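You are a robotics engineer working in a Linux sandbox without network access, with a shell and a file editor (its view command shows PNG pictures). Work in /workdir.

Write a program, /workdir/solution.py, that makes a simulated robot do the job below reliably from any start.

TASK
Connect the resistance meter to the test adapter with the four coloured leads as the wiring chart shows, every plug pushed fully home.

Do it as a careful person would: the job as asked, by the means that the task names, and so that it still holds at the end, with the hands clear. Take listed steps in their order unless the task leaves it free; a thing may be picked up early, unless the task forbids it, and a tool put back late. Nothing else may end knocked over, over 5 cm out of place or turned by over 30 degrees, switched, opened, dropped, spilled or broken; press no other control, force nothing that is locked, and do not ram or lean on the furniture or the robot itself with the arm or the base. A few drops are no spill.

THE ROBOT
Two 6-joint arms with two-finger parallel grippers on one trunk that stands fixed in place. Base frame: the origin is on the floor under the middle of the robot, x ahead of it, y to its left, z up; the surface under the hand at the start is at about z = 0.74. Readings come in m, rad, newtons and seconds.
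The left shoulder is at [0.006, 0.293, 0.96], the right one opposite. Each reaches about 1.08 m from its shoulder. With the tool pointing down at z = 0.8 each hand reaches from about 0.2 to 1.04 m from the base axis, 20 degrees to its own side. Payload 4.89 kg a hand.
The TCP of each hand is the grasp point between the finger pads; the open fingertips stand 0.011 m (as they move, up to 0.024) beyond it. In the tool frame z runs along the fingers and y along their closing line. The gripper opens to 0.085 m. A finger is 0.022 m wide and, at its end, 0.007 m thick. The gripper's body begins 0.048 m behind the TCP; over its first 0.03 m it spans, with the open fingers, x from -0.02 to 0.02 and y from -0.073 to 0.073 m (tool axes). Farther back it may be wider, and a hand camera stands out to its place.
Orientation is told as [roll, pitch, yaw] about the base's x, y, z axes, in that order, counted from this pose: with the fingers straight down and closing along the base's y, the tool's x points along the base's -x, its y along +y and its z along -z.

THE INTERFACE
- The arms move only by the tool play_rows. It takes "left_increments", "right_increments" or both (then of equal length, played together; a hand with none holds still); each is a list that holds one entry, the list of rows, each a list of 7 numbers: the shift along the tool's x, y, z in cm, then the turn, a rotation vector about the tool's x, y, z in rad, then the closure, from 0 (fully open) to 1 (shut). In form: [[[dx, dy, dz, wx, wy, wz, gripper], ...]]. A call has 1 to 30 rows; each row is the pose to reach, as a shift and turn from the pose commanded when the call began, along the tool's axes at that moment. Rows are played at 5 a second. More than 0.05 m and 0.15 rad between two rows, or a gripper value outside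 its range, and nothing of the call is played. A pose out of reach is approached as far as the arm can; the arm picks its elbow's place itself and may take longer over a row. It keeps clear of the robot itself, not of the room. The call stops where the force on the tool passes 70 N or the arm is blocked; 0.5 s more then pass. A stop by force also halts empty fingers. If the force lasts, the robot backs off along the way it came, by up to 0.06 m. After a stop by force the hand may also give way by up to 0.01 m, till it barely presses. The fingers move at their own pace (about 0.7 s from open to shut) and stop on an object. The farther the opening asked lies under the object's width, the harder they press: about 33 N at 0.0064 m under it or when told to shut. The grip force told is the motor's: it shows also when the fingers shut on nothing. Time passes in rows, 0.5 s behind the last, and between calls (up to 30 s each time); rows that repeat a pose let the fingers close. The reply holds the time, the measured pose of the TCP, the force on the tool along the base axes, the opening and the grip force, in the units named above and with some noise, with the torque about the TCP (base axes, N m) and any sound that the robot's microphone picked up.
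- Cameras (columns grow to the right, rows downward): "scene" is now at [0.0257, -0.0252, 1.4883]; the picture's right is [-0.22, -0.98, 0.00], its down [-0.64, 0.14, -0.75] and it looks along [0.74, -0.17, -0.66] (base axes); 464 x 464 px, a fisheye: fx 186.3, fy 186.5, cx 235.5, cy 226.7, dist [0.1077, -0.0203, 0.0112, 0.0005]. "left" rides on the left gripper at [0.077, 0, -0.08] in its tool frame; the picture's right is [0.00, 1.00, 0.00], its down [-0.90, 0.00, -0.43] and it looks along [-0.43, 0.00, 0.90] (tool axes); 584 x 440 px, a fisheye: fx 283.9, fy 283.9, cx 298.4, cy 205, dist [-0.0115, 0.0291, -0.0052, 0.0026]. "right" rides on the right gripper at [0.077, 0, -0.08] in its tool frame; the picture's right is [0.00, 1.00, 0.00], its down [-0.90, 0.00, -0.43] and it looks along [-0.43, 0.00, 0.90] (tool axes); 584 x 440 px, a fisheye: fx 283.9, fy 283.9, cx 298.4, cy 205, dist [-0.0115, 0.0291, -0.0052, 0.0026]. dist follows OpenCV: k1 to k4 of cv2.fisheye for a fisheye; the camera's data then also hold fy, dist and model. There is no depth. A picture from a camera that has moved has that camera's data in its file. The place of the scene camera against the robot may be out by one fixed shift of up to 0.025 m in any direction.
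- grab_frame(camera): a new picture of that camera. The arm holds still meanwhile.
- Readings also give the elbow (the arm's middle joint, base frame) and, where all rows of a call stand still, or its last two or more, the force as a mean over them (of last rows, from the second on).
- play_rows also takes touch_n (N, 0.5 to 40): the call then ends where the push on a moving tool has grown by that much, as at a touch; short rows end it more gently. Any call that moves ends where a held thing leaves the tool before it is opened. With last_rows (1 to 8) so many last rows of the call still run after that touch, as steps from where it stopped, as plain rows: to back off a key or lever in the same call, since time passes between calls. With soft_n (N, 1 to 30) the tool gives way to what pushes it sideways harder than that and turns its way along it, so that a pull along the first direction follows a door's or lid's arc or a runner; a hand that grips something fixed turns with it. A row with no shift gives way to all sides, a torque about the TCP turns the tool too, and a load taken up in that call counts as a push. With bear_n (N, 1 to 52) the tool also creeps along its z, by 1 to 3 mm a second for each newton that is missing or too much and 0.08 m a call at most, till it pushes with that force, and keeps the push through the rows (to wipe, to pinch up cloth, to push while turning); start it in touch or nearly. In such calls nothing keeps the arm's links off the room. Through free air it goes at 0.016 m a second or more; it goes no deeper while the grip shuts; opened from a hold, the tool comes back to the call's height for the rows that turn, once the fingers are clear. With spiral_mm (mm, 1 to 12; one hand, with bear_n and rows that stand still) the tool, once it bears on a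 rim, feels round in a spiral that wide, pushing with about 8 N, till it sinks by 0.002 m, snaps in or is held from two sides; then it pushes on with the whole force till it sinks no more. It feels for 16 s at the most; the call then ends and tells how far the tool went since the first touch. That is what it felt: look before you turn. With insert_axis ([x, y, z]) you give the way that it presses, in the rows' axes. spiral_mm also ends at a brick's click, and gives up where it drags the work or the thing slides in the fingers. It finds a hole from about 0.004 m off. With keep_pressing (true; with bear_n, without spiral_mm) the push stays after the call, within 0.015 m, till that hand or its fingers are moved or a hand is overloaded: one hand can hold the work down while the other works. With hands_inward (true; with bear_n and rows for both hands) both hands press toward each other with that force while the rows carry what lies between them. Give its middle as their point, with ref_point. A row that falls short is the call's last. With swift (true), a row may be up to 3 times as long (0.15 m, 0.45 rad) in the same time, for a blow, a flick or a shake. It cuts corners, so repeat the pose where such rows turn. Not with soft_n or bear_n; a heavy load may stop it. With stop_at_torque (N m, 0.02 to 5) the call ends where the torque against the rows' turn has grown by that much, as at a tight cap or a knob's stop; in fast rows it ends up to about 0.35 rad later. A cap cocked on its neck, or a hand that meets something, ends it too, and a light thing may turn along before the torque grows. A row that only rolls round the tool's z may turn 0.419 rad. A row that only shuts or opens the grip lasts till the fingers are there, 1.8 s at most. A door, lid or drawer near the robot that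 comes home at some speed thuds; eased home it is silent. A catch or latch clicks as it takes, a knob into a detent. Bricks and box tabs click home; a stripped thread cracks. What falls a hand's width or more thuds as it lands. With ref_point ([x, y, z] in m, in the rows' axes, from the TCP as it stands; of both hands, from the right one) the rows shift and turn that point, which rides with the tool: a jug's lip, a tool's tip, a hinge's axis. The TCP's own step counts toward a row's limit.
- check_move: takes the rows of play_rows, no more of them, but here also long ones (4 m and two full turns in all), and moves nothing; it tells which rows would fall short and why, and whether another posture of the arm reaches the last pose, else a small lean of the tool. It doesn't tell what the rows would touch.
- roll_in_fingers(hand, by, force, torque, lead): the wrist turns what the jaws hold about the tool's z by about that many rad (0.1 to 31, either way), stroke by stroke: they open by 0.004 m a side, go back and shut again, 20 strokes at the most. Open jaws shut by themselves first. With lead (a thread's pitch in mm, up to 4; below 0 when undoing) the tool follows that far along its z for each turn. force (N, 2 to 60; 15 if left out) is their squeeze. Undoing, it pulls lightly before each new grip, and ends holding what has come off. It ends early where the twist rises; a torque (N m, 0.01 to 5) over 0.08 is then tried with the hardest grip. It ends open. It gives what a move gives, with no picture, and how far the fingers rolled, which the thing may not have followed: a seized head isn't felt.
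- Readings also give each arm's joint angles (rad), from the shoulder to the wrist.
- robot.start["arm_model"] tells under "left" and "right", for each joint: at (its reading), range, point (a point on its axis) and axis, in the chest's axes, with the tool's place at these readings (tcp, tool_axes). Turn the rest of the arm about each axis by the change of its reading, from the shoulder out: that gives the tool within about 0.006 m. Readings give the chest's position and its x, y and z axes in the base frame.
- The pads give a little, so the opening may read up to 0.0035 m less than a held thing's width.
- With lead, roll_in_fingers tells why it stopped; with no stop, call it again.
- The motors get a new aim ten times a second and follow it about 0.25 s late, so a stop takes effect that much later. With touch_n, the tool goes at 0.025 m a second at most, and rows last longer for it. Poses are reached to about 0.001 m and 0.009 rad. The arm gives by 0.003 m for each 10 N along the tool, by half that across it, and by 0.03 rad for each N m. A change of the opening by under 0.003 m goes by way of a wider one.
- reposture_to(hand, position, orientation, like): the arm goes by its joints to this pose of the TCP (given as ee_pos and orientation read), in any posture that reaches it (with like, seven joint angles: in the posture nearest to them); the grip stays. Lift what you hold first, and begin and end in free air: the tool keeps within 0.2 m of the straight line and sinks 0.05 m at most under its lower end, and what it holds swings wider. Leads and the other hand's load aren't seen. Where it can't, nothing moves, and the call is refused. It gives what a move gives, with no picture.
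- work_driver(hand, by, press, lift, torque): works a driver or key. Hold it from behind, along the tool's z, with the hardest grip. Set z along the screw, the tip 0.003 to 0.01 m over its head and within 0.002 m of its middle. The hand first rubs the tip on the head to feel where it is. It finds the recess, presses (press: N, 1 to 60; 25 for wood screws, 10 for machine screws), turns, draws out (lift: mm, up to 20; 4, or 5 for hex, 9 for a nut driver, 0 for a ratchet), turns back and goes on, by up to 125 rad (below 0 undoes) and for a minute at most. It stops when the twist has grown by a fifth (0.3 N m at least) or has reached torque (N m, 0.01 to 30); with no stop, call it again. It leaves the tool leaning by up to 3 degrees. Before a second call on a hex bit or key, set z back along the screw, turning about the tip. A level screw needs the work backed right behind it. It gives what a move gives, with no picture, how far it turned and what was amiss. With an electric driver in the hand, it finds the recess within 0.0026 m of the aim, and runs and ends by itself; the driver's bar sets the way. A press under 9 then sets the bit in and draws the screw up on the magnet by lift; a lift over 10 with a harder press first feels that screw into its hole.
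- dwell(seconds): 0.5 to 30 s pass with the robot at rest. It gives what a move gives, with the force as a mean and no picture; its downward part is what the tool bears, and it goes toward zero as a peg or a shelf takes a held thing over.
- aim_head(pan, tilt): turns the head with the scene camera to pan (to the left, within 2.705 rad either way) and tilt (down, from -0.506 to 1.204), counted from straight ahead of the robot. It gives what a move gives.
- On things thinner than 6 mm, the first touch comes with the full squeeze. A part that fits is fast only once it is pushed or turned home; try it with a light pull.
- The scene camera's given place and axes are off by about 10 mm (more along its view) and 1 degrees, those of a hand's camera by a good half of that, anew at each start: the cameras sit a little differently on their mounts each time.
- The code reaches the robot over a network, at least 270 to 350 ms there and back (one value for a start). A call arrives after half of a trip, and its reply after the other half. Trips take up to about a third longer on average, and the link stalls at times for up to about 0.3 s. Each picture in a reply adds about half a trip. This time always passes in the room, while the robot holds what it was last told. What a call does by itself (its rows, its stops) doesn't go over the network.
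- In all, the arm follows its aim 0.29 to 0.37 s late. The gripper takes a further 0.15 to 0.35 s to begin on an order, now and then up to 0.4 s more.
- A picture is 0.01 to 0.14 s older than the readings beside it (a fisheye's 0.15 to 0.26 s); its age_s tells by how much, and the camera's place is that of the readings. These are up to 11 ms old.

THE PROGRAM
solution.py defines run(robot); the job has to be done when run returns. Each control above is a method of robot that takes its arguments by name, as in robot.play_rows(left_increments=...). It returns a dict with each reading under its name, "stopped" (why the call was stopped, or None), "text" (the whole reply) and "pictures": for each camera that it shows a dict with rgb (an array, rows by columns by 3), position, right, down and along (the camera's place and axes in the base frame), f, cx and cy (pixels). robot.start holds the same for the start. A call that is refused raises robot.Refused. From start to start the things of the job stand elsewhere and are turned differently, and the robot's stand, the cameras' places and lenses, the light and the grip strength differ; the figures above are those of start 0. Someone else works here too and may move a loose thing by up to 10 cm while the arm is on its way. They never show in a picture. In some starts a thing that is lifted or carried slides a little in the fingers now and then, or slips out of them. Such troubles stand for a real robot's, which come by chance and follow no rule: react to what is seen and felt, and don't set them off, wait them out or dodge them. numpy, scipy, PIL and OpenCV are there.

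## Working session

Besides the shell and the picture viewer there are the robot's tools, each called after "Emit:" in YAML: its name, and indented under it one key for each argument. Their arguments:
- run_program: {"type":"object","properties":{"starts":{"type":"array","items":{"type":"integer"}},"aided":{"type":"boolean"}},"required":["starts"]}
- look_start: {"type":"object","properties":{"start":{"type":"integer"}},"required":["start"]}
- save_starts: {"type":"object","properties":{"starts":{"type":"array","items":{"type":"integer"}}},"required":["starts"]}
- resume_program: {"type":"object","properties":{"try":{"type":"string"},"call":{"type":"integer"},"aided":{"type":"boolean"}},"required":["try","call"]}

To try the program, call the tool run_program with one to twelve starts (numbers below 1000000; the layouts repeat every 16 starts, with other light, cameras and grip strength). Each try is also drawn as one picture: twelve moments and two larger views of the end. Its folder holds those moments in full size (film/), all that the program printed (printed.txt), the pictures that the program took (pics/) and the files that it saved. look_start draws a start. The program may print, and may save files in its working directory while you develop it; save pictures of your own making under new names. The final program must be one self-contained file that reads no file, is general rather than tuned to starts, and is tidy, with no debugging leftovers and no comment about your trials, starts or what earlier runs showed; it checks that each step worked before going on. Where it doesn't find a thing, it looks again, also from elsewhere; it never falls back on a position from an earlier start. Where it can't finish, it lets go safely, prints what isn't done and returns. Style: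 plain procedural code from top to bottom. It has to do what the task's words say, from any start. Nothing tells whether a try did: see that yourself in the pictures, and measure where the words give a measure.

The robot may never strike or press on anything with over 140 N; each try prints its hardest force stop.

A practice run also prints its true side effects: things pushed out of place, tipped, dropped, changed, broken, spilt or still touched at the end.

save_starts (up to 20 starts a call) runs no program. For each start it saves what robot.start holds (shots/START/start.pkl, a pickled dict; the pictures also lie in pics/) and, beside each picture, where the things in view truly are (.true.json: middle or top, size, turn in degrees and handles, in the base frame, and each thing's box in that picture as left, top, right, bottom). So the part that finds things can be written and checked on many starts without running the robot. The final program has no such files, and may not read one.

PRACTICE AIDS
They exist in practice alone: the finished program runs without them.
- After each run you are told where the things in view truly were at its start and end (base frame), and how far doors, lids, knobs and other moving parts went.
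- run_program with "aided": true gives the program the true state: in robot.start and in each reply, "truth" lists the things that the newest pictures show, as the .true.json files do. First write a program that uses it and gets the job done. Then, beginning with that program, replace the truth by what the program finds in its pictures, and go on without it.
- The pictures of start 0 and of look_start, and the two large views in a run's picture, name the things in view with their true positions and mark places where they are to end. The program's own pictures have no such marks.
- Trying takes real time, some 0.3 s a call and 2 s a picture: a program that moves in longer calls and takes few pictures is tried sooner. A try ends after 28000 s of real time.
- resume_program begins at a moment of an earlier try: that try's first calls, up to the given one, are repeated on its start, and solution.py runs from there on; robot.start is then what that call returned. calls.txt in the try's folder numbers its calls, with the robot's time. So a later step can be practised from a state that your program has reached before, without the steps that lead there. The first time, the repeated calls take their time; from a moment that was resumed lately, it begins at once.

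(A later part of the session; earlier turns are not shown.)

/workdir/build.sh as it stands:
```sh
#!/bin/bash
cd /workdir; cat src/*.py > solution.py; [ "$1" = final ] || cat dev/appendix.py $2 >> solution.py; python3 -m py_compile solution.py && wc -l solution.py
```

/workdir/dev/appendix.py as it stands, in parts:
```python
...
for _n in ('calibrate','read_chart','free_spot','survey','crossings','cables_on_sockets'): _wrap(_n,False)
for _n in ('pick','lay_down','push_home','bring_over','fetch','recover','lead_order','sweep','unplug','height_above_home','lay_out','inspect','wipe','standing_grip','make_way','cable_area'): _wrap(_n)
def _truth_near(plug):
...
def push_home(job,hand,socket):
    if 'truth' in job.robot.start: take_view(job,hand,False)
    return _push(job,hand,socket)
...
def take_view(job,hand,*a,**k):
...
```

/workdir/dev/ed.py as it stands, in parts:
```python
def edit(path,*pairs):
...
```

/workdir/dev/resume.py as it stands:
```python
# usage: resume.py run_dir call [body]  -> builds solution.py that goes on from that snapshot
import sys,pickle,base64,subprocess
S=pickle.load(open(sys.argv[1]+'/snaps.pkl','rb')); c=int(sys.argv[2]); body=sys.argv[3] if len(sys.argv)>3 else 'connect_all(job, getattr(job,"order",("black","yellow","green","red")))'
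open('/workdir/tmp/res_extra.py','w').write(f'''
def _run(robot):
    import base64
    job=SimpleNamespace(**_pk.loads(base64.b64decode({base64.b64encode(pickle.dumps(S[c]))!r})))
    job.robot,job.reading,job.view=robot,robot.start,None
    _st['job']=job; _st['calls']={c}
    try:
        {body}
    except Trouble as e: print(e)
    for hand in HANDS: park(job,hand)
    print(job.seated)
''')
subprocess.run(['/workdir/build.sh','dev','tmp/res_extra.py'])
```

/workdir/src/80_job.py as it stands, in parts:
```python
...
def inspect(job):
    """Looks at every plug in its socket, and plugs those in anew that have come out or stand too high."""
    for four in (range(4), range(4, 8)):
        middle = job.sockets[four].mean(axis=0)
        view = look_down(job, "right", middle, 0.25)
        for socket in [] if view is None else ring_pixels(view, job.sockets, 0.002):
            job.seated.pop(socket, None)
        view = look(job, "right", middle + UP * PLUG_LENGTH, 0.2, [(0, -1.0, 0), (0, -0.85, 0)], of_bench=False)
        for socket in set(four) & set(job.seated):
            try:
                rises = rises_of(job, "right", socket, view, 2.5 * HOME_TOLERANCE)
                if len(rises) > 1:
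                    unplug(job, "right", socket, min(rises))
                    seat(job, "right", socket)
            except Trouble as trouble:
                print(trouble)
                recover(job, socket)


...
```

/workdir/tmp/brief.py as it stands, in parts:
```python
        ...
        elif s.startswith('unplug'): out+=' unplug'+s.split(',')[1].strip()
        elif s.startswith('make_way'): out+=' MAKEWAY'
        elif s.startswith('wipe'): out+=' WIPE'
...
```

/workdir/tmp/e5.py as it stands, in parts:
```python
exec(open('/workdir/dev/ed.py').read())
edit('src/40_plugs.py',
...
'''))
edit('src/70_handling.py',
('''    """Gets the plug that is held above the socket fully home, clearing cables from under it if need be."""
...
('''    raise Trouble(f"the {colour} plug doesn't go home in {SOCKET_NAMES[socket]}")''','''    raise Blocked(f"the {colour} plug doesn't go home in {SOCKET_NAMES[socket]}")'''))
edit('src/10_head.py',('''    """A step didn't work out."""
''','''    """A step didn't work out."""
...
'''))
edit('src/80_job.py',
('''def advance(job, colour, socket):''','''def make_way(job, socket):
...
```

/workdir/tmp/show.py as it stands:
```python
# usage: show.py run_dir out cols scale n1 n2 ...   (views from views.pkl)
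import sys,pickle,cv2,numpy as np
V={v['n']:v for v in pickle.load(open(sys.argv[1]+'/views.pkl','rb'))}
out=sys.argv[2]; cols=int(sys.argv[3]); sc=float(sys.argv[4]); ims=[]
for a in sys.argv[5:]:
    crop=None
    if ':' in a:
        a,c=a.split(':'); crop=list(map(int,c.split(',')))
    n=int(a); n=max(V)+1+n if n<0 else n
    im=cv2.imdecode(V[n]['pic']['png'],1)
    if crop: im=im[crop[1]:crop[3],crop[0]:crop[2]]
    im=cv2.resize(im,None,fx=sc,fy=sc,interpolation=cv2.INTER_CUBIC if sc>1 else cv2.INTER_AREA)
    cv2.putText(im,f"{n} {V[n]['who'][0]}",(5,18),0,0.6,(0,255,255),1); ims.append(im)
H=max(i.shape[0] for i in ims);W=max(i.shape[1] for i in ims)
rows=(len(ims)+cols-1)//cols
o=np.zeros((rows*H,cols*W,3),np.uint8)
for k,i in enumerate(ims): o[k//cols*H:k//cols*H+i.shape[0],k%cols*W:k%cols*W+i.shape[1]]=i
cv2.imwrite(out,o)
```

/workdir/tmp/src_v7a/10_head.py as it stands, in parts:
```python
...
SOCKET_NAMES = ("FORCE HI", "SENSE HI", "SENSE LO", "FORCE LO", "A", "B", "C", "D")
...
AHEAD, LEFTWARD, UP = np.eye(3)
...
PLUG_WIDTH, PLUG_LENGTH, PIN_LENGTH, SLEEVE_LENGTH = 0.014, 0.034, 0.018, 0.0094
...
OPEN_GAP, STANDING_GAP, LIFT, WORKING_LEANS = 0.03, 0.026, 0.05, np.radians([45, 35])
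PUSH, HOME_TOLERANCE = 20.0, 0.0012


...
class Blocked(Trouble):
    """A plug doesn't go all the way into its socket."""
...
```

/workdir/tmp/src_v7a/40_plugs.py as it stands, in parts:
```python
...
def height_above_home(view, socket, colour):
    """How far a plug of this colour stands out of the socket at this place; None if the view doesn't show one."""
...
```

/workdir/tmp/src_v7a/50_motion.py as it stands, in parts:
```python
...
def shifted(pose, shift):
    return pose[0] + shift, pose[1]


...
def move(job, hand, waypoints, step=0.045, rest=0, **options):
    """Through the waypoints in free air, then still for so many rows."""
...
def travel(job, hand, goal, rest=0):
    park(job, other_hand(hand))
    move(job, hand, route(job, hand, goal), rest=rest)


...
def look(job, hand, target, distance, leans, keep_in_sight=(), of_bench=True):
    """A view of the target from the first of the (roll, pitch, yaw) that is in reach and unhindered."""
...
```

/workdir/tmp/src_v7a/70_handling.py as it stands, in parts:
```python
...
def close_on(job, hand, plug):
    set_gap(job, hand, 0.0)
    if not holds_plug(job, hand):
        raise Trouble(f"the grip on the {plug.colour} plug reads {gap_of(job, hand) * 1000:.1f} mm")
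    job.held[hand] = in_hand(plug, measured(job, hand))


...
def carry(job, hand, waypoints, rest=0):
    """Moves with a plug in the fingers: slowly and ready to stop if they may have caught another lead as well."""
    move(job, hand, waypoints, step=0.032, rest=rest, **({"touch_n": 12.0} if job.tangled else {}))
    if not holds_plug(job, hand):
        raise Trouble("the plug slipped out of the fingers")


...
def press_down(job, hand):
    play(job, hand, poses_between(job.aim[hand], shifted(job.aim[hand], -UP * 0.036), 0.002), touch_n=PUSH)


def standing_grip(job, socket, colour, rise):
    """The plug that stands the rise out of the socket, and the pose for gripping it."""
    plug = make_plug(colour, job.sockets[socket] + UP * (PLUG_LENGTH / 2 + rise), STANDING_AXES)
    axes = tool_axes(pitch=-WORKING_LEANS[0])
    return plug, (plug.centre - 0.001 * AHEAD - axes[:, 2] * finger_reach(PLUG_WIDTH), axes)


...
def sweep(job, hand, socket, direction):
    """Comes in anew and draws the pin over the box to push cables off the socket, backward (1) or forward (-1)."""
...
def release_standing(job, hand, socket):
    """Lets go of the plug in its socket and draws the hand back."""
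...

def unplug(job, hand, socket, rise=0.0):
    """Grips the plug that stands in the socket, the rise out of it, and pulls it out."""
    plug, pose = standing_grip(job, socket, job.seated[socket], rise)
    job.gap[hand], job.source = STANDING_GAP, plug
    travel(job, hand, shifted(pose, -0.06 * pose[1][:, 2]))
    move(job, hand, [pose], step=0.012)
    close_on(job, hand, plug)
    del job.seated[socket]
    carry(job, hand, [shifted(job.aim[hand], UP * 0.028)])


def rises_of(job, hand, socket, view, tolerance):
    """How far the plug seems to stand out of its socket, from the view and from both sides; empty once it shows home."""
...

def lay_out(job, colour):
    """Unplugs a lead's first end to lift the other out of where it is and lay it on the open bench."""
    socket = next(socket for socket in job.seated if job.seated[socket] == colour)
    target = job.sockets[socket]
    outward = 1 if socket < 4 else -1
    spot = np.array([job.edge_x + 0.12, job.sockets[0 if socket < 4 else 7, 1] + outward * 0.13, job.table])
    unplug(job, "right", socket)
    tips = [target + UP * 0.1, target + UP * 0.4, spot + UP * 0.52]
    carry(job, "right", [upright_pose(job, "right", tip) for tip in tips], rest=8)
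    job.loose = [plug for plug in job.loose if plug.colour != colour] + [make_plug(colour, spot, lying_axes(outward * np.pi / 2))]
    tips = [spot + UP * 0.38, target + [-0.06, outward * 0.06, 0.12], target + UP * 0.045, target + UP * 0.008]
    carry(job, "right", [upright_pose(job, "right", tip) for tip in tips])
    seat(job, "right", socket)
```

```bash
cd /workdir && ls shots | head -3; ls shots/1000/pics; python3 - <<'EOF'
import json,glob
f=glob.glob('/workdir/shots/1000/pics/*scene*.true.json')[0]
d=json.load(open(f)); print(str(d)[:900])
EOF
cat src/30_sockets.py
```

```text
0
1
10
000_left.json
000_left.png
000_left.true.json
000_right.json
000_right.png
000_right.true.json
000_scene.json
000_scene.png
000_scene.true.json
{'time_s': 0.0, 'things': [{'name': 'red lead', 'centre': [0.882, -0.605, 0.743], 'corners': [[0.776, -0.542, 0.747], [0.759, -0.597, 0.747], [0.953, -0.664, 0.742], [0.977, -0.604, 0.742]], 'top_z': 0.747}, {'name': 'red plug', 'centre': [0.749, -0.533, 0.747], 'size': [0.014, 0.014, 0.061], 'yaw': -107.0, 'tilt': 90, 'foot_top_z': [0.74, 0.754]}, {'name': 'red plug', 'centre': [0.732, -0.589, 0.747], 'size': [0.014, 0.014, 0.061], 'yaw': -107.0, 'tilt': 90, 'foot_top_z': [0.74, 0.754]}, {'name': 'yellow lead', 'centre': [0.842, 0.083, 0.743], 'corners': [[0.761, 0.176, 0.747], [0.727, 0.129, 0.747], [0.899, 0.009, 0.742], [0.934, 0.054, 0.742]], 'top_z': 0.747}, {'name': 'yellow plug', 'centre': [0.738, 0.193, 0.747], 'size': [0.014, 0.014, 0.061], 'yaw': -126.0, 'tilt': 90, 'foot_top_z': [0.74, 0.754]}, {'name': 'yellow plug', 'centre': [0.704, 0.146, 0.747], 'size': [0.014, 0.014, 0.
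# ---------------------------------------------------------------- sockets and calibration

def ring_match(view, grid, step):
    """How well a socket's ring fits at each grid point: toward 1 if bright, toward -1 if dark."""
    half = int(np.ceil((RING_RADIUS + 0.0028) / step))
    radius = np.hypot(*np.mgrid[-half:half + 1, -half:half + 1]) * step
    ring = np.clip((RING_RADIUS - radius) / 0.0016 + 0.5, 0, 1).astype(np.float32)
    used = ((radius > 0.0046) & (radius <= RING_RADIUS + 0.0028)).astype(np.float32)
    ring = (ring - (ring * used).sum() / used.sum()) * used
    green = sample(view.rgb[..., 1], project(view, grid))
    mean = cv2.filter2D(green, -1, used / used.sum())
    spread = np.maximum(cv2.filter2D(green ** 2, -1, used / used.sum()) - mean ** 2, 0) + 25.0
    return cv2.filter2D(green, -1, ring) / np.sqrt(spread * used.sum() * (ring ** 2).sum())


def best_row(score, grid):
    """The best row of four evenly spaced rings, from left to right, or None."""
    step = grid[1, 0, 0] - grid[0, 0, 0]
    spots = [np.array(spot, float) for spot in peaks(score, 0.6, 9)[:25]]
    near = cv2.dilate(score, np.ones((3, 3), np.uint8))
    best, found = 0.65, None
    for first in spots:
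        for second in spots:
            for apart in (1, 2, 3):
                pitch = (second - first) / apart
                if pitch[1] >= 0 or abs(np.linalg.norm(pitch) * step / SOCKET_PITCH - 1) > 0.12:
                    continue
                for before in range(4 - apart):
                    row = first + np.outer(np.arange(4) - before, pitch)
                    fit = sample(near, row[:, ::-1]).mean()
                    if fit > best:
                        best, found = fit, row
    return None if found is None else grid[0, 0] + np.column_stack([found * step, np.zeros(4)])


def find_sockets(view):
    """Rough places of the meter's four sockets and the adapter's four, or None."""
    rows = []
    for height, sign in ((METER_HEIGHT, -1), (ADAPTER_HEIGHT, 1)):
        middle = on_level(view, view.centre - [0, 60], NOMINAL_TABLE + height)
        grid = level_grid(middle, 0.16, 0.36, 0.001)
        rows.append(best_row(sign * ring_match(view, grid, 0.001), grid))
    if rows[0] is None or rows[1] is None:
        return None
    red, green, _ = sample(view.rgb, project(view, rows[0] + [0.0062, 0, 0])).T
    redness = red / (green + 10)
    if redness[:2].sum() < redness[2:].sum():
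        rows[0] = rows[0][::-1]
    return np.vstack(rows)


def ring_pixels(view, sockets, search):
    """{socket: pixel} for the rings that show clearly within the search distance of their places."""
    step, found = 0.0004, {}
    margin = int(0.012 / step) + 1
    for index, socket in enumerate(sockets):
        line = unit(socket - view.eye)
        if line @ view.axes[:, 2] < np.cos(0.85) or line[2] > -0.4:
            continue
        grid = level_grid(socket, search + margin * step, search + margin * step, step)
        score = ring_match(view, grid, step)[margin:-margin, margin:-margin] * (1 if index >= 4 else -1)
        row, column = np.unravel_index(score.argmax(), score.shape)
        if score[row, column] < 0.88 or min(row, column) == 0 or max(row, column) == len(score) - 1:
            continue
        shift = [(low - high) / (2 * (low + high - 2 * middle)) for low, middle, high in
                 (score[row - 1:row + 2, column], score[row, column - 1:column + 2])]
        found[index] = project(view, grid[row + margin, column + margin] + np.append(shift, 0) * step)
    return found


def row_points(row):
    """The four sockets of a box, from (x, y, z, direction, pitch) of their row."""
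    return row[:3] + np.outer(np.arange(4) - 1.5, heading(row[3]) * row[4])


def calibrate(views, sockets, sockets_known):
    """The camera's mount and the sockets' places that fit all views, and the misfit in pixels."""
    mount = np.zeros(6)
    for search in (0.016, 0.004):
        seen = [ring_pixels(view, sockets, search) for view in views]
        if sum(len(rings) >= 2 for rings in seen) < (2 if sockets_known else 4):
            return mount, sockets, np.inf
        rows = [[*four.mean(0), np.arctan2(*(four[3] - four[0])[1::-1]), SOCKET_PITCH]
                for four in (sockets[:4], sockets[4:])]

        def places(x):
            return sockets if sockets_known else np.vstack([row_points(x[6:11]), row_points(x[11:16])])

        def misfit(x):
            errors = [x[:3] / 0.03, x[3:6] / 0.05]
            for view, rings in zip(views, seen):
                set_mount(view, x[:6])
                errors += [project(view, places(x)[index]) - pixel for index, pixel in rings.items()]
            return np.concatenate(errors)

        start = mount if sockets_known else np.concatenate([mount, *rows])
        fit = least_squares(misfit, start, loss="soft_l1", f_scale=0.4, x_scale="jac")
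        errors = misfit(fit.x)[6:]
        mount, sockets = fit.x[:6], places(fit.x)
    return mount, sockets, np.percentile(np.abs(errors), 80)
```

```bash
cd /workdir && grep -n "view r inspect" runs/018_start57/log.txt | cut -c1-80; python3 tmp/show.py runs/018_start57 tmp/a.png 2 6 69:190,85,310,175 93:190,85,310,175; sed -n 589,622p runs/018_start57/log.txt | cut -c1-215 | grep -v standing
```

```text
462:[ 853.0 v65 c334]    view r inspect 
464:[ 856.7 v66 c336]    view r inspect 
476:[ 865.7 v69 c342]    view r inspect 
478:[ 869.4 v70 c344]    view r inspect 
623:[1086.9 v88 c443]    view r inspect 
625:[1090.5 v89 c445]    view r inspect 
637:[1099.4 v92 c451]    view r inspect 
639:[1103.1 v93 c453]    view r inspect 
[1021.6 v82 c419] inspect () -> None cpu 10.2
[1021.6 v82 c419] ===== advance red 6 seated {3: 'black', 5: 'black', 1: 'yellow', 4: 'yellow', 0: 'red', 7: 'green', 2: 'green'}
[1025.4 v82 c420]    play r 14 {} ([ 737.1 -295.1  989.4], rpy[0.  5.7 0. ]) err [ 0.  -1.2  0.1] [-3.8  3.  -2. ] F [0.0, -0.2, -0.6] gap 0.0301  
[1025.4 v83 c421]    view r find_plug 
[1030.2 v83 c422]    play r 14 {} ([ 616.8 -349.   841.3], rpy[ 31.5   5.7 -80.5]) err [-0.8 -0.2  1.6] [1.8 4.9 5.4] F [-0.3, -0.1, 0.1] gap 0.0301  
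[1030.2 v84 c423]    view r measure_plug 
[1030.2 v84 c423] measure right <red [ 668.9 -292.6  746.6] a[-17.  99.   0.] m0.09> -> <red [ 668.8 -292.7  751.9] a[-18.  95. -26.] m0.06> 
[1036.3 v84 c424]    play r 6 {} ([ 670.7 -302.7  818.3], rpy[ -0.   29.9 -79.1]) err [-0.2 -1.2  0.6] [-3.4  3.4 -1. ] F [-0.1, 0.0, 0.5] gap 0.0301  
[1037.7 v84 c425]    play r 2 {} ([ 670.7 -302.7  786.3], rpy[ -0.   29.9 -79.1]) err [-1.   0.   1.4] [-2.4  3.4 -2.8] F [0.0, 1.0, -0.5] gap 0.0301  
[1039.6 v84 c426]    play r 5 {'touch_n': 5.0} ([ 670.7 -302.7  768.3], rpy[  0.   29.9 -79.1]) err [-0.9 -1.1  0.6] [-3.4  3.4 -1. ] F [0.1, 0.4, 0.7] gap 0.0301  
[1041.3 v84 c427]    play r 2 {} ([ 670.7 -302.7  768.3], rpy[  0.   29.9 -79.1]) err [-0.9 -0.9 -0.2] [-3.4  3.4 -1. ] F [-1.1, 0.5, -0.1] gap 0.0137  
[1041.3 v84 c427] pick (right, <red [ 668.8 -292.7  751.9] a[-18.  95. -26.] m0.06>, ([ 670.7 -302.7  768.3], rpy[  0.   29.9 -79.1]), 0.0300) -> None 
[1060.3 v84 c428]    play r 29 {'touch_n': 12.0} ([ 792.4 -416.3  842.9], rpy[  0.  -44.8  -0. ]) err [ 0.9 -1.  -0.4] [-3.5 -3.   3.5] F [-0.4, 0.5, 0.6] gap 0.0137  
[1060.3 v84 c428] bring_over (right, 6) -> None 
[1063.4 v84 c429]    play r 11 {'touch_n': 6.0} ([ 792.4 -416.3  823.9], rpy[  0.  -44.8  -0. ]) err [-0.4 -1.   1. ] [-3.5 -2.   3.5] F [-3.0, 0.3, 3.7] gap 0.0137  
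[1066.5 v84 c430]    play r 19 {'touch_n': 20.0} ([ 792.4 -416.3  787.9], rpy[  0.  -44.8  -0. ]) err [-1.2 -0.8 28.5] [ -1.3 -18.    0.7] F [0.7, 0.6, 2.1] gap 0.0137 row 11 (right hand): touch ['heard: snap']
[1068.4 v84 c431]    play r 2 {} ([ 791.2 -417.1  816.4], rpy[  0.1 -45.8  -0.1]) err [ 0.5 -0.1 -0.9] [-3.2 22.   2.9] F [0.4, 0.6, 0.0] gap 0.0258  
[1069.7 v84 c432]    play r 2 {} ([ 786.9 -416.3  819.5], rpy[  0. -45.  -0.]) err [ 0.7  0.2 -0.7] [ 0.6 17.4 -1.4] F [-0.1, -0.3, -0.3] gap 0.0258  
[1071.4 v84 c433]    play r 2 {} ([ 786.9 -416.3  819.5], rpy[  0. -45.  -0.]) err [ 0.7 -0.  -0.6] [ 0.6 15.4 -1.4] F [-0.9, -1.5, 0.0] gap 0.014  
[1073.7 v84 c434]    play r 19 {'touch_n': 20.0} ([ 786.9 -416.3  783.5], rpy[  0. -45.  -0.]) err [ 0.2 -0.2 35.1] [ 2.6  5.4 -1.4] F [0.1, -0.6, 2.0] gap 0.014 row 8 (right hand): touch 
[1073.7 v84 c434] push_home (right, 6) -> True 
[1075.4 v84 c435]    play r 2 {} ([ 787.1 -416.5  818.6], rpy[ -0.2 -44.7   0.1]) err [ 0.5  0.8 -1. ] [-1.5 17.   3.6] F [-0.6, -0.3, -0.1] gap 0.0261  
[1077.3 v84 c436]    play r 5 {} ([ 730.8 -416.3  875.5], rpy[ -0.2 -44.7   0.1]) err [0.9 0.5 0.7] [-3.2 14.   2.8] F [0.4, 0.0, 0.4] gap 0.0261  
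[1077.3 v85 c437]    view r seat 
[1077.3 v85 c437] height_above_home ([ 805.2 -416.3  785.2], red) -> 0.0014 
[1080.0 v85 c438]    play r 5 {} ([ 741.2 -439.7  909.6], rpy[ -0.  -57.3  20.1]) err [ 1.7 -0.9 -0.1] [-1.1 12.   7.2] F [-0.2, -0.4, -0.1] gap 0.0261  
[1080.0 v86 c439]    view r rises_of 
[1080.0 v86 c439] height_above_home ([ 805.2 -416.3  785.2], red) -> 0.0014 
[1083.2 v86 c440]    play r 7 {} ([ 741.2 -392.9  909.6], rpy[  0.  -57.3 -20.1]) err [ 0.8 -0.3  0.9] [ 0.  12.   3.3] F [-0.3, 0.1, -0.2] gap 0.0261  
[1083.2 v87 c441]    view r rises_of 
[1083.2 v87 c441] height_above_home ([ 805.2 -416.3  785.2], red) -> 0.0009 
[1083.2 v87 c441] ===== inspect seated {3: 'black', 5: 'black', 1: 'yellow', 4: 'yellow', 0: 'red', 7: 'green', 2: 'green', 6: 'red'}
[1086.9 v87 c442]    play r 11 {} ([ 848.7 -164.3  956.6], rpy[ 0.   5.7 -0. ]) err [0.5 0.1 0.1] [-6.8 10.  -2. ] F [-0.8, 0.6, -0.6] gap 0.0261  
```

View /workdir/tmp/a.png

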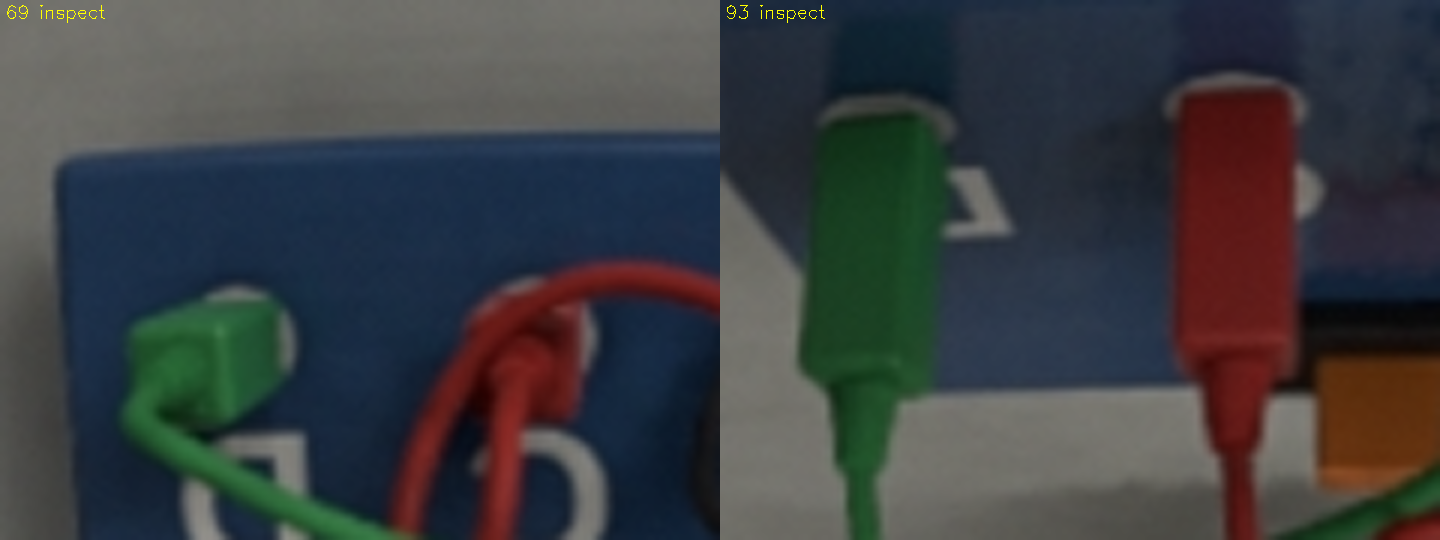

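```bash
cd /workdir && python3 tmp/show.py runs/018_start57 tmp/a.png 2 6 70:190,85,310,175 93:190,85,310,175 71:150,60,270,150 96:150,60,270,150; sed -n 636,640p runs/018_start57/log.txt | cut -c1-200;  sed -n 476,479p runs/018_start57/log.txt | cut -c1-200
```

```text
[1099.4 v91 c450]    play r 11 {} ([ 848.9 -394.3  946.6], rpy[-0.   5.7 -0. ]) err [ 2.5 -0.1 -1.8] [-7.2 15.   2. ] F [-0.1, -1.0, 0.4] gap 0.0261  
[1099.4 v92 c451]    view r inspect 
[1103.1 v92 c452]    play r 11 {} ([ 727.7 -394.3  913.2], rpy[  0.  -57.3   0. ]) err [ 1.4 -0.8  0.3] [-3.6 14.   2.2] F [-0.4, -0.4, 0.3] gap 0.0261  
[1103.1 v93 c453]    view r inspect 
[1103.1 v93 c453] height_above_home ([ 805.2 -328.4  785.2], yellow) -> None 
[ 865.7 v69 c342]    view r inspect 
[ 869.4 v69 c343]    play r 11 {} ([ 727.7 -394.3  913.2], rpy[  0.  -57.3  -0. ]) err [ 2.8  0.6 -0.6] [-1.4 13.9 -8.8] F [0.0, -0.7, -0.6] gap 0.0259  
[ 869.4 v70 c344]    view r inspect 
[ 869.4 v70 c344] height_above_home ([ 805.2 -328.4  785.2], yellow) -> 0.0007 
```

View /workdir/tmp/a.png

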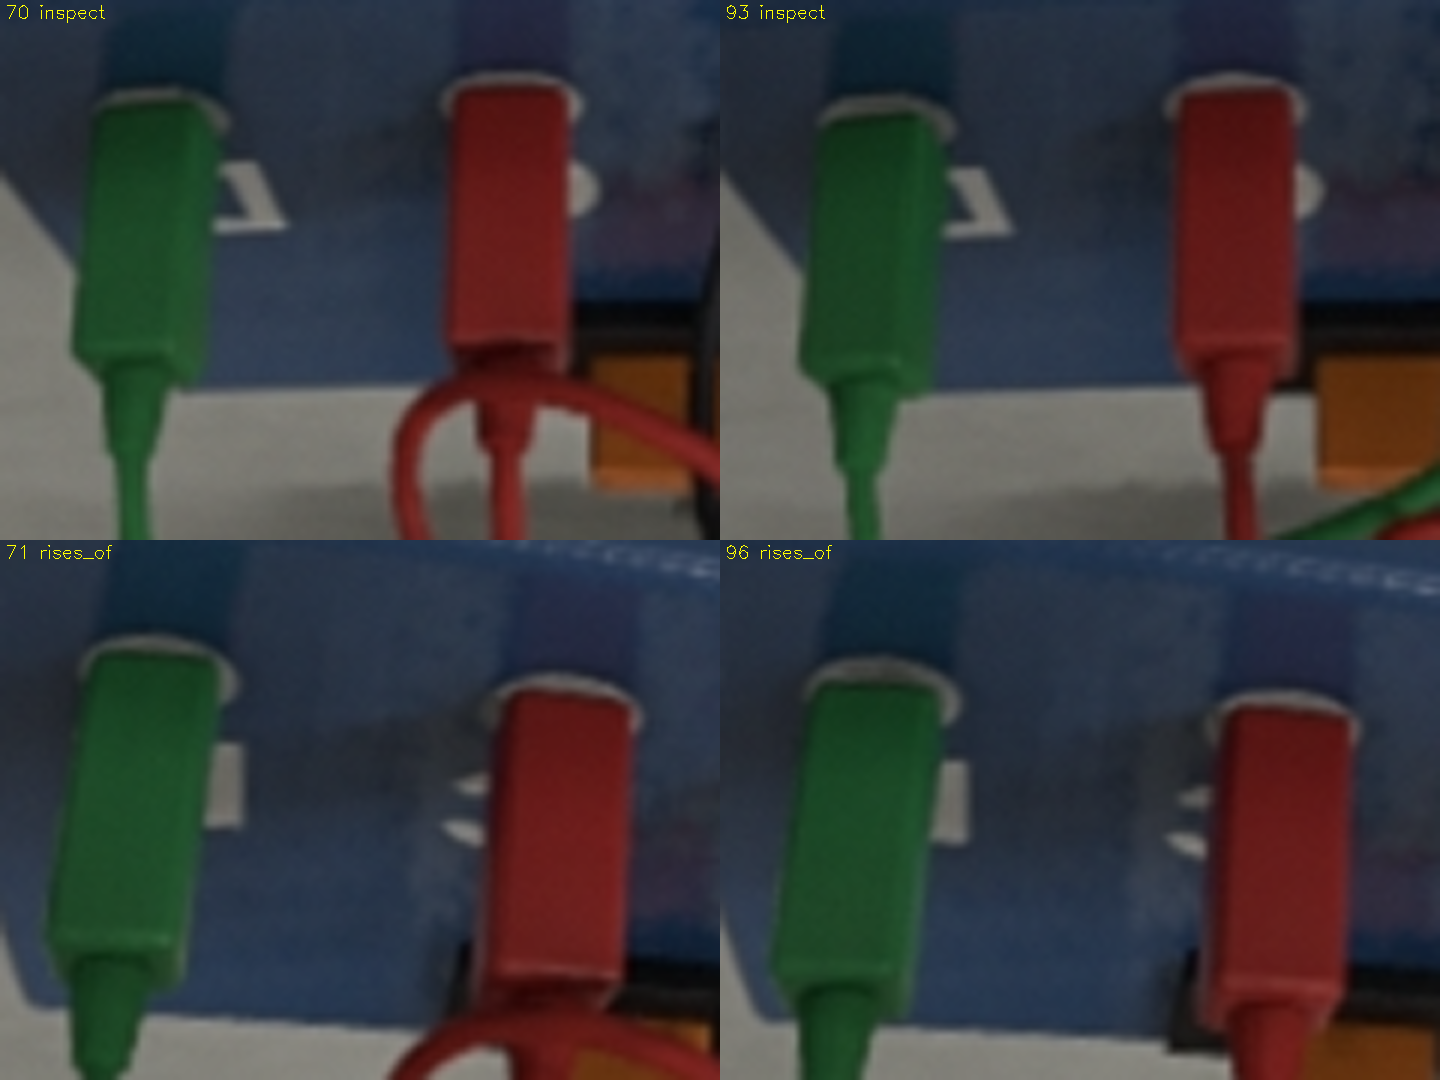

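```bash
cd /workdir && cat > tmp/hs2.py <<'EOF'
import glob,re,numpy as np,sys
ins=[]
for run in sorted(glob.glob('runs/01[1-9]_*')+glob.glob('runs/02*')):
    try: L=open(run+'/log.txt').read().split('\n')
    except: continue
    seqs=[];mode=None;last=None;I=[]
    for l in L:
        if 'view' in l and ' seat' in l: mode='seat'; seqs.append([])
        elif 'view r inspect' in l: mode='ins'; last=None
        elif '=====' in l or 'unplug' in l: mode=None if mode=='seat' else mode
        m=re.search(r'v(\d+) c\d+\] height_above_home \(\[(.*)\], (\w+)\) -> (\S+)',l)
        if m:
            r=round(float(m.group(4).replace('None','nan'))*1000,1)
            if mode=='seat': seqs[-1].append(r)
            elif mode=='ins' and m.group(2)!=last: I.append(r); last=m.group(2)
    ins+=I
    print(run[5:],[s for s in seqs if len(s)>2],'| ins',I)
ins=np.array(ins); print(len(ins),np.isnan(ins).mean(),[(t,round(float((ins>t).mean()),2)) for t in (0.8,1,1.2,1.5,2,3)])
EOF
python3 tmp/hs2.py | cut -c1-420
```

```text
011_start17 [] | ins [0.3, 0.8, 0.4, 0.5, 0.7, nan, 0.7, 0.2]
011_start19 [] | ins [0.3, 0.5, 0.7, 0.6, 0.2, 5.8, 0.5, 0.6]
011_start20 [[2.0, 1.8, 0.8]] | ins [0.2, 0.5, -0.1, 0.9, 3.8, 2.7, 1.4, 1.4]
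011_start22 [[2.8, 2.7, nan]] | ins [0.6, 1.3, 1.2, nan, 0.5, 3.0, 0.5, 0.3]
011_start27 [[2.4, 5.7, 1.2], [2.2, 5.3, 0.8]] | ins [0.2, 0.2, 0.3, nan, 2.0, nan, 1.4, 0.7]
011_start29 [] | ins [0.1, -0.1, 0.3, 0.3, 0.7, 2.3, 0.7, 0.6]
011_start30 [] | ins [0.2, 0.6, 0.4, 0.5, nan, 1.3, 4.9, -0.3]
011_start39 [[nan, 1.2, 1.3]] | ins [-0.2, 0.6, -0.5, -0.0, 2.2, 3.8, 1.3, 0.4]
015_start27 [[2.3, 1.3, 1.3], [1.4, 1.5, 0.7], [4.3, 7.6, 4.7], [5.5, 3.2, 1.7]] | ins [0.8, 0.4, 0.5, nan, 1.3, 2.0, 3.5]
015_start29 [[1.4, 2.5, 0.9]] | ins [0.8, 1.4, 1.2, 1.2, 1.1, 2.4, 1.4, 1.1]
015_start30 [[4.3, 4.5, 3.8]] | ins [0.5, 0.6, 0.9, 1.3, 0.5, 1.8, 1.1, 0.4]
015_start32 [[3.9, 3.3, 4.8], [3.8, 3.4, 3.4], [5.7, 5.2, 4.3], [4.9, 4.2, 3.4], [5.4, 4.3, 3.4], [3.8, 3.5, 5.0]] | ins []
015_start34 [[1.2, 1.8, 0.7], [4.4, 4.9, 4.4], [4.5, 4.9, 4.3], [4.5, 4.8, 4.2], [2.6, 3.1, 2.7], [4.1, 4.7, 4.0], [4.2, 4.5, 4.3], [3.8, 4.0, 3.4], [3.8, 4.3, 3.5], [3.1, 3.9, 3.1], [3.5, 4.3, 3.8], [4.6, 4.4, 4.1], [3.9, 4.2, 3.7], [3.8, 4.4, 3.8], [3.8, 4.3, 4.0], [3.7, 3.9, 3.7]] | ins []
015_start41 [[2.8, 6.5, 1.3], [1.5, 1.4, 0.9], [2.0, 1.2, 0.7], [1.2, 1.9, 0.8]] | ins [0.9, 0.4, -0.0, 8.4, 1.5, nan, 1.9, 0.3]
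016_start34 [[1.4, 2.2, 1.4], [1.4, 2.2, 1.2]] | ins [0.3, 0.8, 0.2, 0.1, 0.7, 0.7, 2.7, 0.7]
017_start32 [[nan, nan, nan], [nan, nan, 1.4], [nan, nan, nan]] | ins [0.4, 10.0, 0.8, nan, 0.9, 1.3, 0.7]
018_start33 [[nan, nan, 1.2], [2.6, 3.2, 2.9]] | ins [1.0, 0.7, 0.9, 9.7, 0.3, nan, 2.0, 0.8]
018_start35 [] | ins [0.6, 1.2, 0.8, 1.2, 0.5, nan, 0.9, 0.7]
018_start42 [] | ins [0.6, 1.1, nan, nan, 0.9, 2.3, 1.0, 1.3]
018_start44 [] | ins [0.8, 0.9, 1.2, 1.0, 0.7, 1.1, 1.8, 0.7]
018_start47 [] | ins [0.3, 1.5, 0.4, 0.1, -0.1, 2.0, 1.0, 0.3]
018_start48 [] | ins [0.5, 0.9, 0.9, 14.0, 0.7, 1.5, 0.8, 0.3]
018_start50 [[3.7, 4.0, 3.4], [3.9, 3.9, 3.3], [3.4, 3.9, 2.9], [1.2, 2.7, 0.7]] | ins [0.1, 0.8, 0.8, nan, -0.2, 1.2, 3.2, 0.0]
018_start57 [[1.6, 1.5, 4.8], [1.3, 1.5, 5.3], [1.5, 1.7, 5.0], [1.3, 1.5, 1.0], [3.2, 4.8, 1.7], [3.0, 7.6, 2.2], [4.1, 7.9, 2.3], [1.4, 1.4, 0.9]] | ins [0.7, 3.4, 0.6, 3.3, 0.7, 14.0, 3.5, 0.7, 4.5, 0.7, 3.5, nan, nan, 2.2, 2.2]
181 0.08287292817679558 [(0.8, 0.4), (1, 0.33), (1.2, 0.26), (1.5, 0.18), (2, 0.14), (3, 0.09)]
```

```bash
cd /workdir && cp -r src tmp/src_v7 && cat > tmp/e.py <<'EOF'
exec(open('dev/ed.py').read())
edit('src/10_head.py',
('''PUSH, HOME_TOLERANCE = 20.0, 0.0012
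''','''
# The push on a plug; how high one may seem to stand and still be home, and how high one with a cable under it stands.
PUSH, HOME_TOLERANCE, BLOCKED_RISE = 20.0, 0.0012, 0.002
'''))
s=open('src/70_handling.py').read()
a=s.index('def unplug('); b=s.index('def lay_out(')
s=s[:a]+'''def grip_standing(job, hand, socket, rise=0.0):
    """Grips the plug that stands in the socket, the rise out of it."""
    plug, pose = standing_grip(job, socket, job.seated[socket], rise)
    job.gap[hand], job.source = STANDING_GAP, plug
    travel(job, hand, shifted(pose, -0.06 * pose[1][:, 2]))
    move(job, hand, [pose], step=0.012)
    close_on(job, hand, plug)
    del job.seated[socket]


def unplug(job, hand, socket, rise=0.0):
    grip_standing(job, hand, socket, rise)
    carry(job, hand, [shifted(job.aim[hand], UP * 0.028)])


def least_rise(job, hand, socket, view, enough):
    """How far the plug stands out of its socket at most, by the view and by looks from both sides; None if none shows it.

    A cable in front of a plug makes it seem taller, so the looking ends with a value that is low enough.
    """
    place, rises = job.sockets[socket], []
    for yaw in (None, 0.35, -0.35):
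        if yaw is not None:
            view = look(job, hand, place + UP * PLUG_LENGTH, 0.19, [(0, -1.0, yaw), (0, -0.85, yaw)], of_bench=False)
        rise = None if view is None else height_above_home(view, place, job.seated[socket])
        if rise is not None:
            rises.append(rise)
            if rise < enough:
                break
    return min(rises, default=None)


def seat(job, hand, socket):
    """Pushes the plug that is held above the socket home, clearing cables from under it if need be."""
    colour = job.held[hand].colour
    for direction in (0, 1, -1):
        if direction:
            sweep(job, hand, socket, direction)
        if push_home(job, hand, socket):
            release_standing(job, hand, socket)
            rise = least_rise(job, hand, socket, take_view(job, hand, False), BLOCKED_RISE)
            if rise is None or rise < BLOCKED_RISE:
                return
            unplug(job, hand, socket, rise)
        else:
            carry(job, hand, [shifted(job.aim[hand], UP * 0.025)])
    raise Blocked(f"the {colour} plug doesn't go home in {SOCKET_NAMES[socket]}")


'''+s[b:]
open('src/70_handling.py','w').write(s)
edit('src/80_job.py',
('''    """Looks at every plug in its socket, and plugs those in anew that have come out or stand too high."""
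''','''    """Notes plugs that have come out, and pushes those in once more that don't show home: a tugged cable lifts them."""
'''),
('''                rises = rises_of(job, "right", socket, view, 2.5 * HOME_TOLERANCE)
                if len(rises) > 1:
                    unplug(job, "right", socket, min(rises))
                    seat(job, "right", socket)
''','''                rise = least_rise(job, "right", socket, view, HOME_TOLERANCE)
                if rise is None or rise > HOME_TOLERANCE:
                    grip_standing(job, "right", socket)
                    press_down(job, "right")
                    release_standing(job, "right", socket)
'''))
EOF
python3 tmp/e.py && sed -i "s/'standing_grip','make_way'/'grip_standing','make_way'/" dev/appendix.py && sed -i "s/        elif s.startswith('make_way')/        elif s.startswith('grip_standing'): out+=' G'+s.split(',')[1].strip()[0]\n        elif s.startswith('make_way')/" tmp/brief.py && ./build.sh
```

```text
1659 solution.py
```

```bash
cd /workdir && python3 dev/resume.py runs/018_start57 441 'inspect(job)'
```

```text
1670 solution.py
```

Emit:
resume_program:
  try: "018_start57"
  call: 441

```text
start 57: the program ran to its end; ended at 1180 s after 54 calls; force stops 0; side effects: none; picture: runs/019_start57/film.png
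truly, at the start (base frame, m): red lead middle [0.839, -0.493, 0.768]; red plug middle [0.706, -0.494, 0.747], turned -87.0 degrees; red plug middle [0.709, -0.552, 0.747], turned -87.0 degrees; yellow lead middle [0.983, 0.202, 0.743]; yellow plug middle [0.831, 0.209, 0.747], turned -82.0 degrees; yellow plug middle [0.84, 0.152, 0.747], turned -82.0 degrees; green lead middle [0.879, -0.673, 0.743]; green plug middle [0.733, -0.714, 0.747], turned -63.0 degrees; green plug middle [0.759, -0.766, 0.747], turned -63.0 degrees; black lead middle [0.968, 0.096, 0.743]; black plug middle [0.818, 0.073, 0.747], turned -70.0 degrees; black plug middle [0.837, 0.018, 0.747], turned -70.0 degrees
truly, at the end (base frame, m): red lead middle [0.808, -0.274, 0.821]; red plug middle [0.805, -0.099, 0.809], turned -92.0 degrees; red plug middle [0.805, -0.417, 0.799], turned -91.0 degrees; yellow lead middle [0.815, -0.263, 0.82]; yellow plug middle [0.805, -0.143, 0.809], turned -89.0 degrees; yellow plug middle [0.805, -0.329, 0.799], turned -145.0 degrees; green lead middle [0.812, -0.319, 0.823]; green plug middle [0.805, -0.187, 0.809], turned -92.0 degrees; green plug middle [0.805, -0.461, 0.799], turned -91.0 degrees; black lead middle [0.764, -0.302, 0.8]; black plug middle [0.805, -0.231, 0.809], turned -90.0 degrees; black plug middle [0.805, -0.373, 0.799], turned -91.0 degrees
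{5: 'black', 1: 'yellow', 0: 'red', 2: 'green', 6: 'red', 3: 'black', 4: 'yellow', 7: 'green'}
```

```bash
cd /workdir; cut -c1-200 runs/019_start57/log.txt | grep -v "  view" | head -70
```

```text
[1083.5 v0 c441] ===== inspect seated {3: 'black', 5: 'black', 1: 'yellow', 4: 'yellow', 0: 'red', 7: 'green', 2: 'green', 6: 'red'}
[1086.8 v0 c442]    play r 11 {} ([ 848.7 -164.3  956.6], rpy[ 0.   5.7 -0. ]) err [ 0.7  0.5 -0.1] [-7. 12.  0.] F [0.4, -0.2, 0.1] gap 0.026  
[1090.4 v1 c444]    play r 11 {} ([ 727.5 -164.3  923.2], rpy[  0.  -57.3  -0. ]) err [ 1.7 -1.   2.2] [-7.6 10.   5.5] F [-0.4, -0.2, -0.1] gap 0.026  
[1090.4 v2 c445] height_above_home ([804.9 -98.3 795.2], red) -> 0.0006 
[1090.4 v2 c445] height_above_home ([ 805.  -142.3  795.2], yellow) -> 0.0057 
[1093.0 v2 c446]    play r 4 {} ([ 740.9 -165.7  919.6], rpy[  0.  -57.3  20.1]) err [ 1.1 -0.7  2.3] [-3.4  8.9  8.2] F [-0.6, 0.1, -0.1] gap 0.026  
[1093.0 v3 c447] height_above_home ([ 805.  -142.3  795.2], yellow) -> 0.0012 
[1096.0 v3 c448]    play r 7 {} ([ 740.9 -119.   919.6], rpy[  0.  -57.3 -20.1]) err [ 2.1 -0.7  1.2] [ 1.4 12.   2.2] F [-0.2, -0.6, 1.0] gap 0.026  
[1096.0 v4 c449] height_above_home ([ 805.  -142.3  795.2], yellow) -> 0.0009 
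[1096.0 v4 c449] height_above_home ([ 805.  -186.3  795.2], green) -> 0.0007 
[1096.0 v4 c449] height_above_home ([ 805.  -230.3  795.2], black) -> 0.0034 
[1099.6 v4 c450]    play r 7 {} ([ 741.  -253.7  919.6], rpy[  0.  -57.3  20.1]) err [ 1.4 -0.1  0.6] [-6.3  8.9  7.7] F [-0.6, 0.3, 0.6] gap 0.026  
[1099.6 v5 c451] height_above_home ([ 805.  -230.3  795.2], black) -> 0.0029 
[1102.7 v5 c452]    play r 7 {} ([ 741.  -206.9  919.6], rpy[ -0.  -57.3 -20.1]) err [ 0.7 -0.4  1.2] [-1.2 17.  -2.8] F [0.8, 0.5, 0.0] gap 0.026  
[1102.7 v6 c453] height_above_home ([ 805.  -230.3  795.2], black) -> 0.0020 
[1105.1 v6 c454]    play r 4 {} ([ 744.3 -230.3  871.9], rpy[  0. -45.  -0.]) err [0.1 0.7 0.9] [-1.9  8.4  2.1] F [-0.4, 0.5, 0.5] gap 0.026  
[1107.0 v6 c455]    play r 5 {} ([ 786.7 -230.3  829.5], rpy[  0. -45.   0.]) err [-0.   0.8  0.5] [-1.5 10.4  3.6] F [-0.1, 0.7, 0.9] gap 0.026  
[1108.7 v6 c456]    play r 2 {} ([ 786.7 -230.3  829.5], rpy[  0. -45.   0.]) err [ 0.8 -0.2  0.8] [1.5 8.4 3.6] F [-0.2, -3.1, 0.1] gap 0.0138  
[1108.7 v6 c456] grip_standing (right, 3) -> None 
[1111.1 v6 c457]    play r 19 {'touch_n': 20.0} ([ 786.7 -230.3  793.5], rpy[  0. -45.   0.]) err [ 0.3 -0.4 36.6] [-0.6 -3.6  6.3] F [1.3, -0.9, 2.8] gap 0.0138 row 8 (right hand): touch 
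[1112.8 v6 c458]    play r 2 {} ([ 787.  -230.7  830.1], rpy[  0.4 -45.2  -0.5]) err [-0.1  0.  -0.8] [-2.9 17.   2.3] F [-0.7, 0.8, -0.3] gap 0.0258  
[1114.7 v6 c459]    play r 5 {} ([ 730.2 -230.7  886.5], rpy[  0.4 -45.2  -0.5]) err [-0.1  1.1  1.4] [-2.9 16.   2.3] F [0.7, -0.4, -0.3] gap 0.0258  
[1117.4 v6 c460]    play r 9 {} ([ 848.9 -394.3  946.6], rpy[ 0.   5.7 -0. ]) err [ 3.3  0.  -0.3] [-1.6 19.  -4. ] F [-0.5, 0.1, -0.6] gap 0.0258  
[1121.0 v7 c462]    play r 11 {} ([ 727.7 -394.3  913.2], rpy[ -0.  -57.3   0. ]) err [2.4 0.  1.2] [ 0.3 16.  -1.1] F [-1.0, 0.5, 0.2] gap 0.0258  
[1121.0 v8 c463] height_above_home ([ 805.2 -328.4  785.2], yellow) -> None 
[1123.4 v8 c464]    play r 4 {} ([ 741.2 -351.8  909.6], rpy[  0.  -57.3  20.1]) err [ 2.   0.3 -0.2] [-7.3 14.   4.5] F [0.1, 0.2, -0.1] gap 0.0258  
[1123.4 v9 c465] height_above_home ([ 805.2 -328.4  785.2], yellow) -> None 
[1126.3 v9 c466]    play r 7 {} ([ 741.2 -305.1  909.6], rpy[ -0.  -57.3 -20.1]) err [1.6 0.3 0.5] [-4.7 19.  -4.4] F [-0.6, -0.2, 0.5] gap 0.0258  
[1126.3 v10 c467] height_above_home ([ 805.2 -328.4  785.2], yellow) -> 0.0012 
[1128.7 v10 c468]    play r 4 {} ([ 744.5 -328.4  861.9], rpy[ -0. -45.   0.]) err [ 0.3 -0.1  0.3] [-4.  15.4  0. ] F [0.3, -0.6, 1.8] gap 0.0258  
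[1130.6 v10 c469]    play r 5 {} ([ 786.9 -328.4  819.5], rpy[ -0. -45.   0.]) err [0.  1.  0.2] [-4.  17.4  0. ] F [-1.0, -0.4, 0.7] gap 0.0263  
[1132.3 v10 c470]    play r 2 {} ([ 786.9 -328.4  819.5], rpy[ -0. -45.   0.]) err [-0.4  0.1  0.5] [-0.  17.4  0. ] F [-1.2, -2.2, 0.6] gap 0.0197  
[1132.3 v10 c470] grip_standing (right, 4) -> None 
[1134.7 v10 c471]    play r 19 {'touch_n': 20.0} ([ 786.9 -328.4  783.5], rpy[ -0. -45.   0.]) err [-0.6  0.  36.1] [ 3.6 -0.6 -1.4] F [-1.0, -2.4, 0.9] gap 0.0197 row 8 (right hand): touch 
[1136.4 v10 c472]    play r 2 {} ([ 786.3 -328.4  819.6], rpy[ -0.3 -45.    0.1]) err [ 0.4  0.7 -0.8] [-9.1 18.  -2.2] F [-0.8, 0.5, 0.7] gap 0.0264  
[1138.3 v10 c473]    play r 5 {} ([ 729.7 -328.1  876.1], rpy[ -0.3 -45.    0.1]) err [ 1.4  0.2 -0.5] [-9.1 18.  -2.2] F [0.0, 0.4, -0.4] gap 0.0264  
[1138.3 v10 c473] height_above_home ([ 805.2 -372.4  785.2], black) -> None 
[1140.5 v10 c474]    play r 5 {} ([ 741.2 -395.7  909.6], rpy[  0.  -57.3  20.1]) err [ 1.8 -1.2 -0.9] [-11.8  16.9   6.2] F [0.4, 0.2, -0.5] gap 0.0264  
[1140.5 v11 c475] height_above_home ([ 805.2 -372.4  785.2], black) -> None 
[1143.4 v11 c476]    play r 7 {} ([ 741.2 -349.   909.6], rpy[ -0.  -57.3 -20.1]) err [ 1.6  0.1 -0.7] [-5.2 19.  -6.1] F [0.7, 0.6, 0.3] gap 0.0264  
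[1143.4 v12 c477] height_above_home ([ 805.2 -372.4  785.2], black) -> 0.0004 
[1143.4 v12 c477] height_above_home ([ 805.2 -416.3  785.2], red) -> 0.0015 
[1146.7 v12 c478]    play r 7 {} ([ 741.2 -439.7  909.6], rpy[  0.  -57.3  20.1]) err [ 2.8 -0.2 -0.7] [-9.  16.   3.4] F [-0.6, 0.6, -0.5] gap 0.0264  
[1146.7 v13 c479] height_above_home ([ 805.2 -416.3  785.2], red) -> 0.0017 
[1149.6 v13 c480]    play r 7 {} ([ 741.2 -392.9  909.6], rpy[  0.  -57.3 -20.1]) err [ 2.5 -0.4 -0.4] [-5.2 14.  -6. ] F [0.9, -0.2, 0.4] gap 0.0264  
[1149.6 v14 c481] height_above_home ([ 805.2 -416.3  785.2], red) -> 0.0006 
[1149.6 v14 c481] height_above_home ([ 805.3 -460.2  785.2], green) -> 0.0018 
[1152.7 v14 c482]    play r 7 {} ([ 741.2 -483.6  909.6], rpy[  0.  -57.3  20.1]) err [ 2.6  0.2 -2.9] [-8.3 17.9 11.2] F [0.0, -0.6, -0.6] gap 0.0264  
[1152.7 v15 c483] height_above_home ([ 805.3 -460.2  785.2], green) -> 0.0025 
[1155.8 v15 c484]    play r 7 {} ([ 741.2 -436.8  909.6], rpy[ -0.  -57.3 -20.1]) err [ 3.2 -0.1 -1.2] [-3.2 19.  -6.1] F [0.1, 0.4, 0.3] gap 0.0264  
[1155.8 v16 c485] height_above_home ([ 805.3 -460.2  785.2], green) -> 0.0018 
[1158.2 v16 c486]    play r 4 {} ([ 744.5 -460.2  861.9], rpy[ -0. -45.   0.]) err [ 2.8 -0.7 -0.6] [-5.4 17.4 -1.4] F [-0.6, -0.3, 0.1] gap 0.0264  
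[1160.2 v16 c487]    play r 5 {} ([ 787.  -460.2  819.5], rpy[ -0. -45.   0.]) err [ 1.   0.5 -2.2] [-6.4 19.4 -1.4] F [-0.6, -1.1, 0.3] gap 0.0264  
[1161.8 v16 c488]    play r 2 {} ([ 787.  -460.2  819.5], rpy[ -0. -45.   0.]) err [ 0.9 -0.2 -2. ] [-2.1 19.4 -2.1] F [0.0, -2.3, 0.7] gap 0.0141  
[1161.8 v16 c488] grip_standing (right, 7) -> None 
[1164.3 v16 c489]    play r 19 {'touch_n': 20.0} ([ 787.  -460.2  783.5], rpy[ -0. -45.   0.]) err [ 0.6 -0.5 32.8] [-2.1 10.4 -2.1] F [-1.2, -1.5, 2.7] gap 0.0141 row 8 (right hand): touch 
[1166.0 v16 c490]    play r 2 {} ([ 787.6 -460.7  816.3], rpy[  0.  -44.4   0.2]) err [ 0.1  0.9 -0.9] [-5.   5.   7.2] F [-0.2, 0.4, 0.3] gap 0.0261  
[1167.9 v16 c491]    play r 5 {} ([ 731.6 -460.9  873.5], rpy[  0.  -44.4   0.2]) err [0.7 1.3 0. ] [-5.   5.   7.2] F [0.6, -0.2, -0.5] gap 0.0261  
[1167.9 v16 c491] inspect () -> None cpu 5.6
[1171.3 v16 c492]    play r 8 {} ([ 560.1 -714.2 1019.6], rpy[ 0.  0. -0.]) err [ 2.   0.1 -1.7] [-5.  7. -3.] F [0.4, -0.3, -0.3] gap 0.0261  
[1175.7 v16 c493]    play r 13 {} ([ 844.4 -279.3 1033.9], rpy[-0.  -2.9  0. ]) err [ 0.  -0.5  0.3] [-3.9  6.   2. ] F [-0.3, -0.2, -0.4] gap 0.0261  
[1175.7 v17 c494] END {5: 'black', 1: 'yellow', 0: 'red', 2: 'green', 6: 'red', 3: 'black', 4: 'yellow', 7: 'green'}
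[1180.3 v17 c495]    play r 12 {} ([ 560.1 -714.2 1019.6], rpy[ 0.  0. -0.]) err [ 3.4 -1.  -0.3] [-2.  3. -2.] F [0.0, -0.6, 0.1] gap 0.0261  
```

```bash
cd /workdir && cp -r src tmp/src_v8 && ./build.sh
```

```text
1659 solution.py
```

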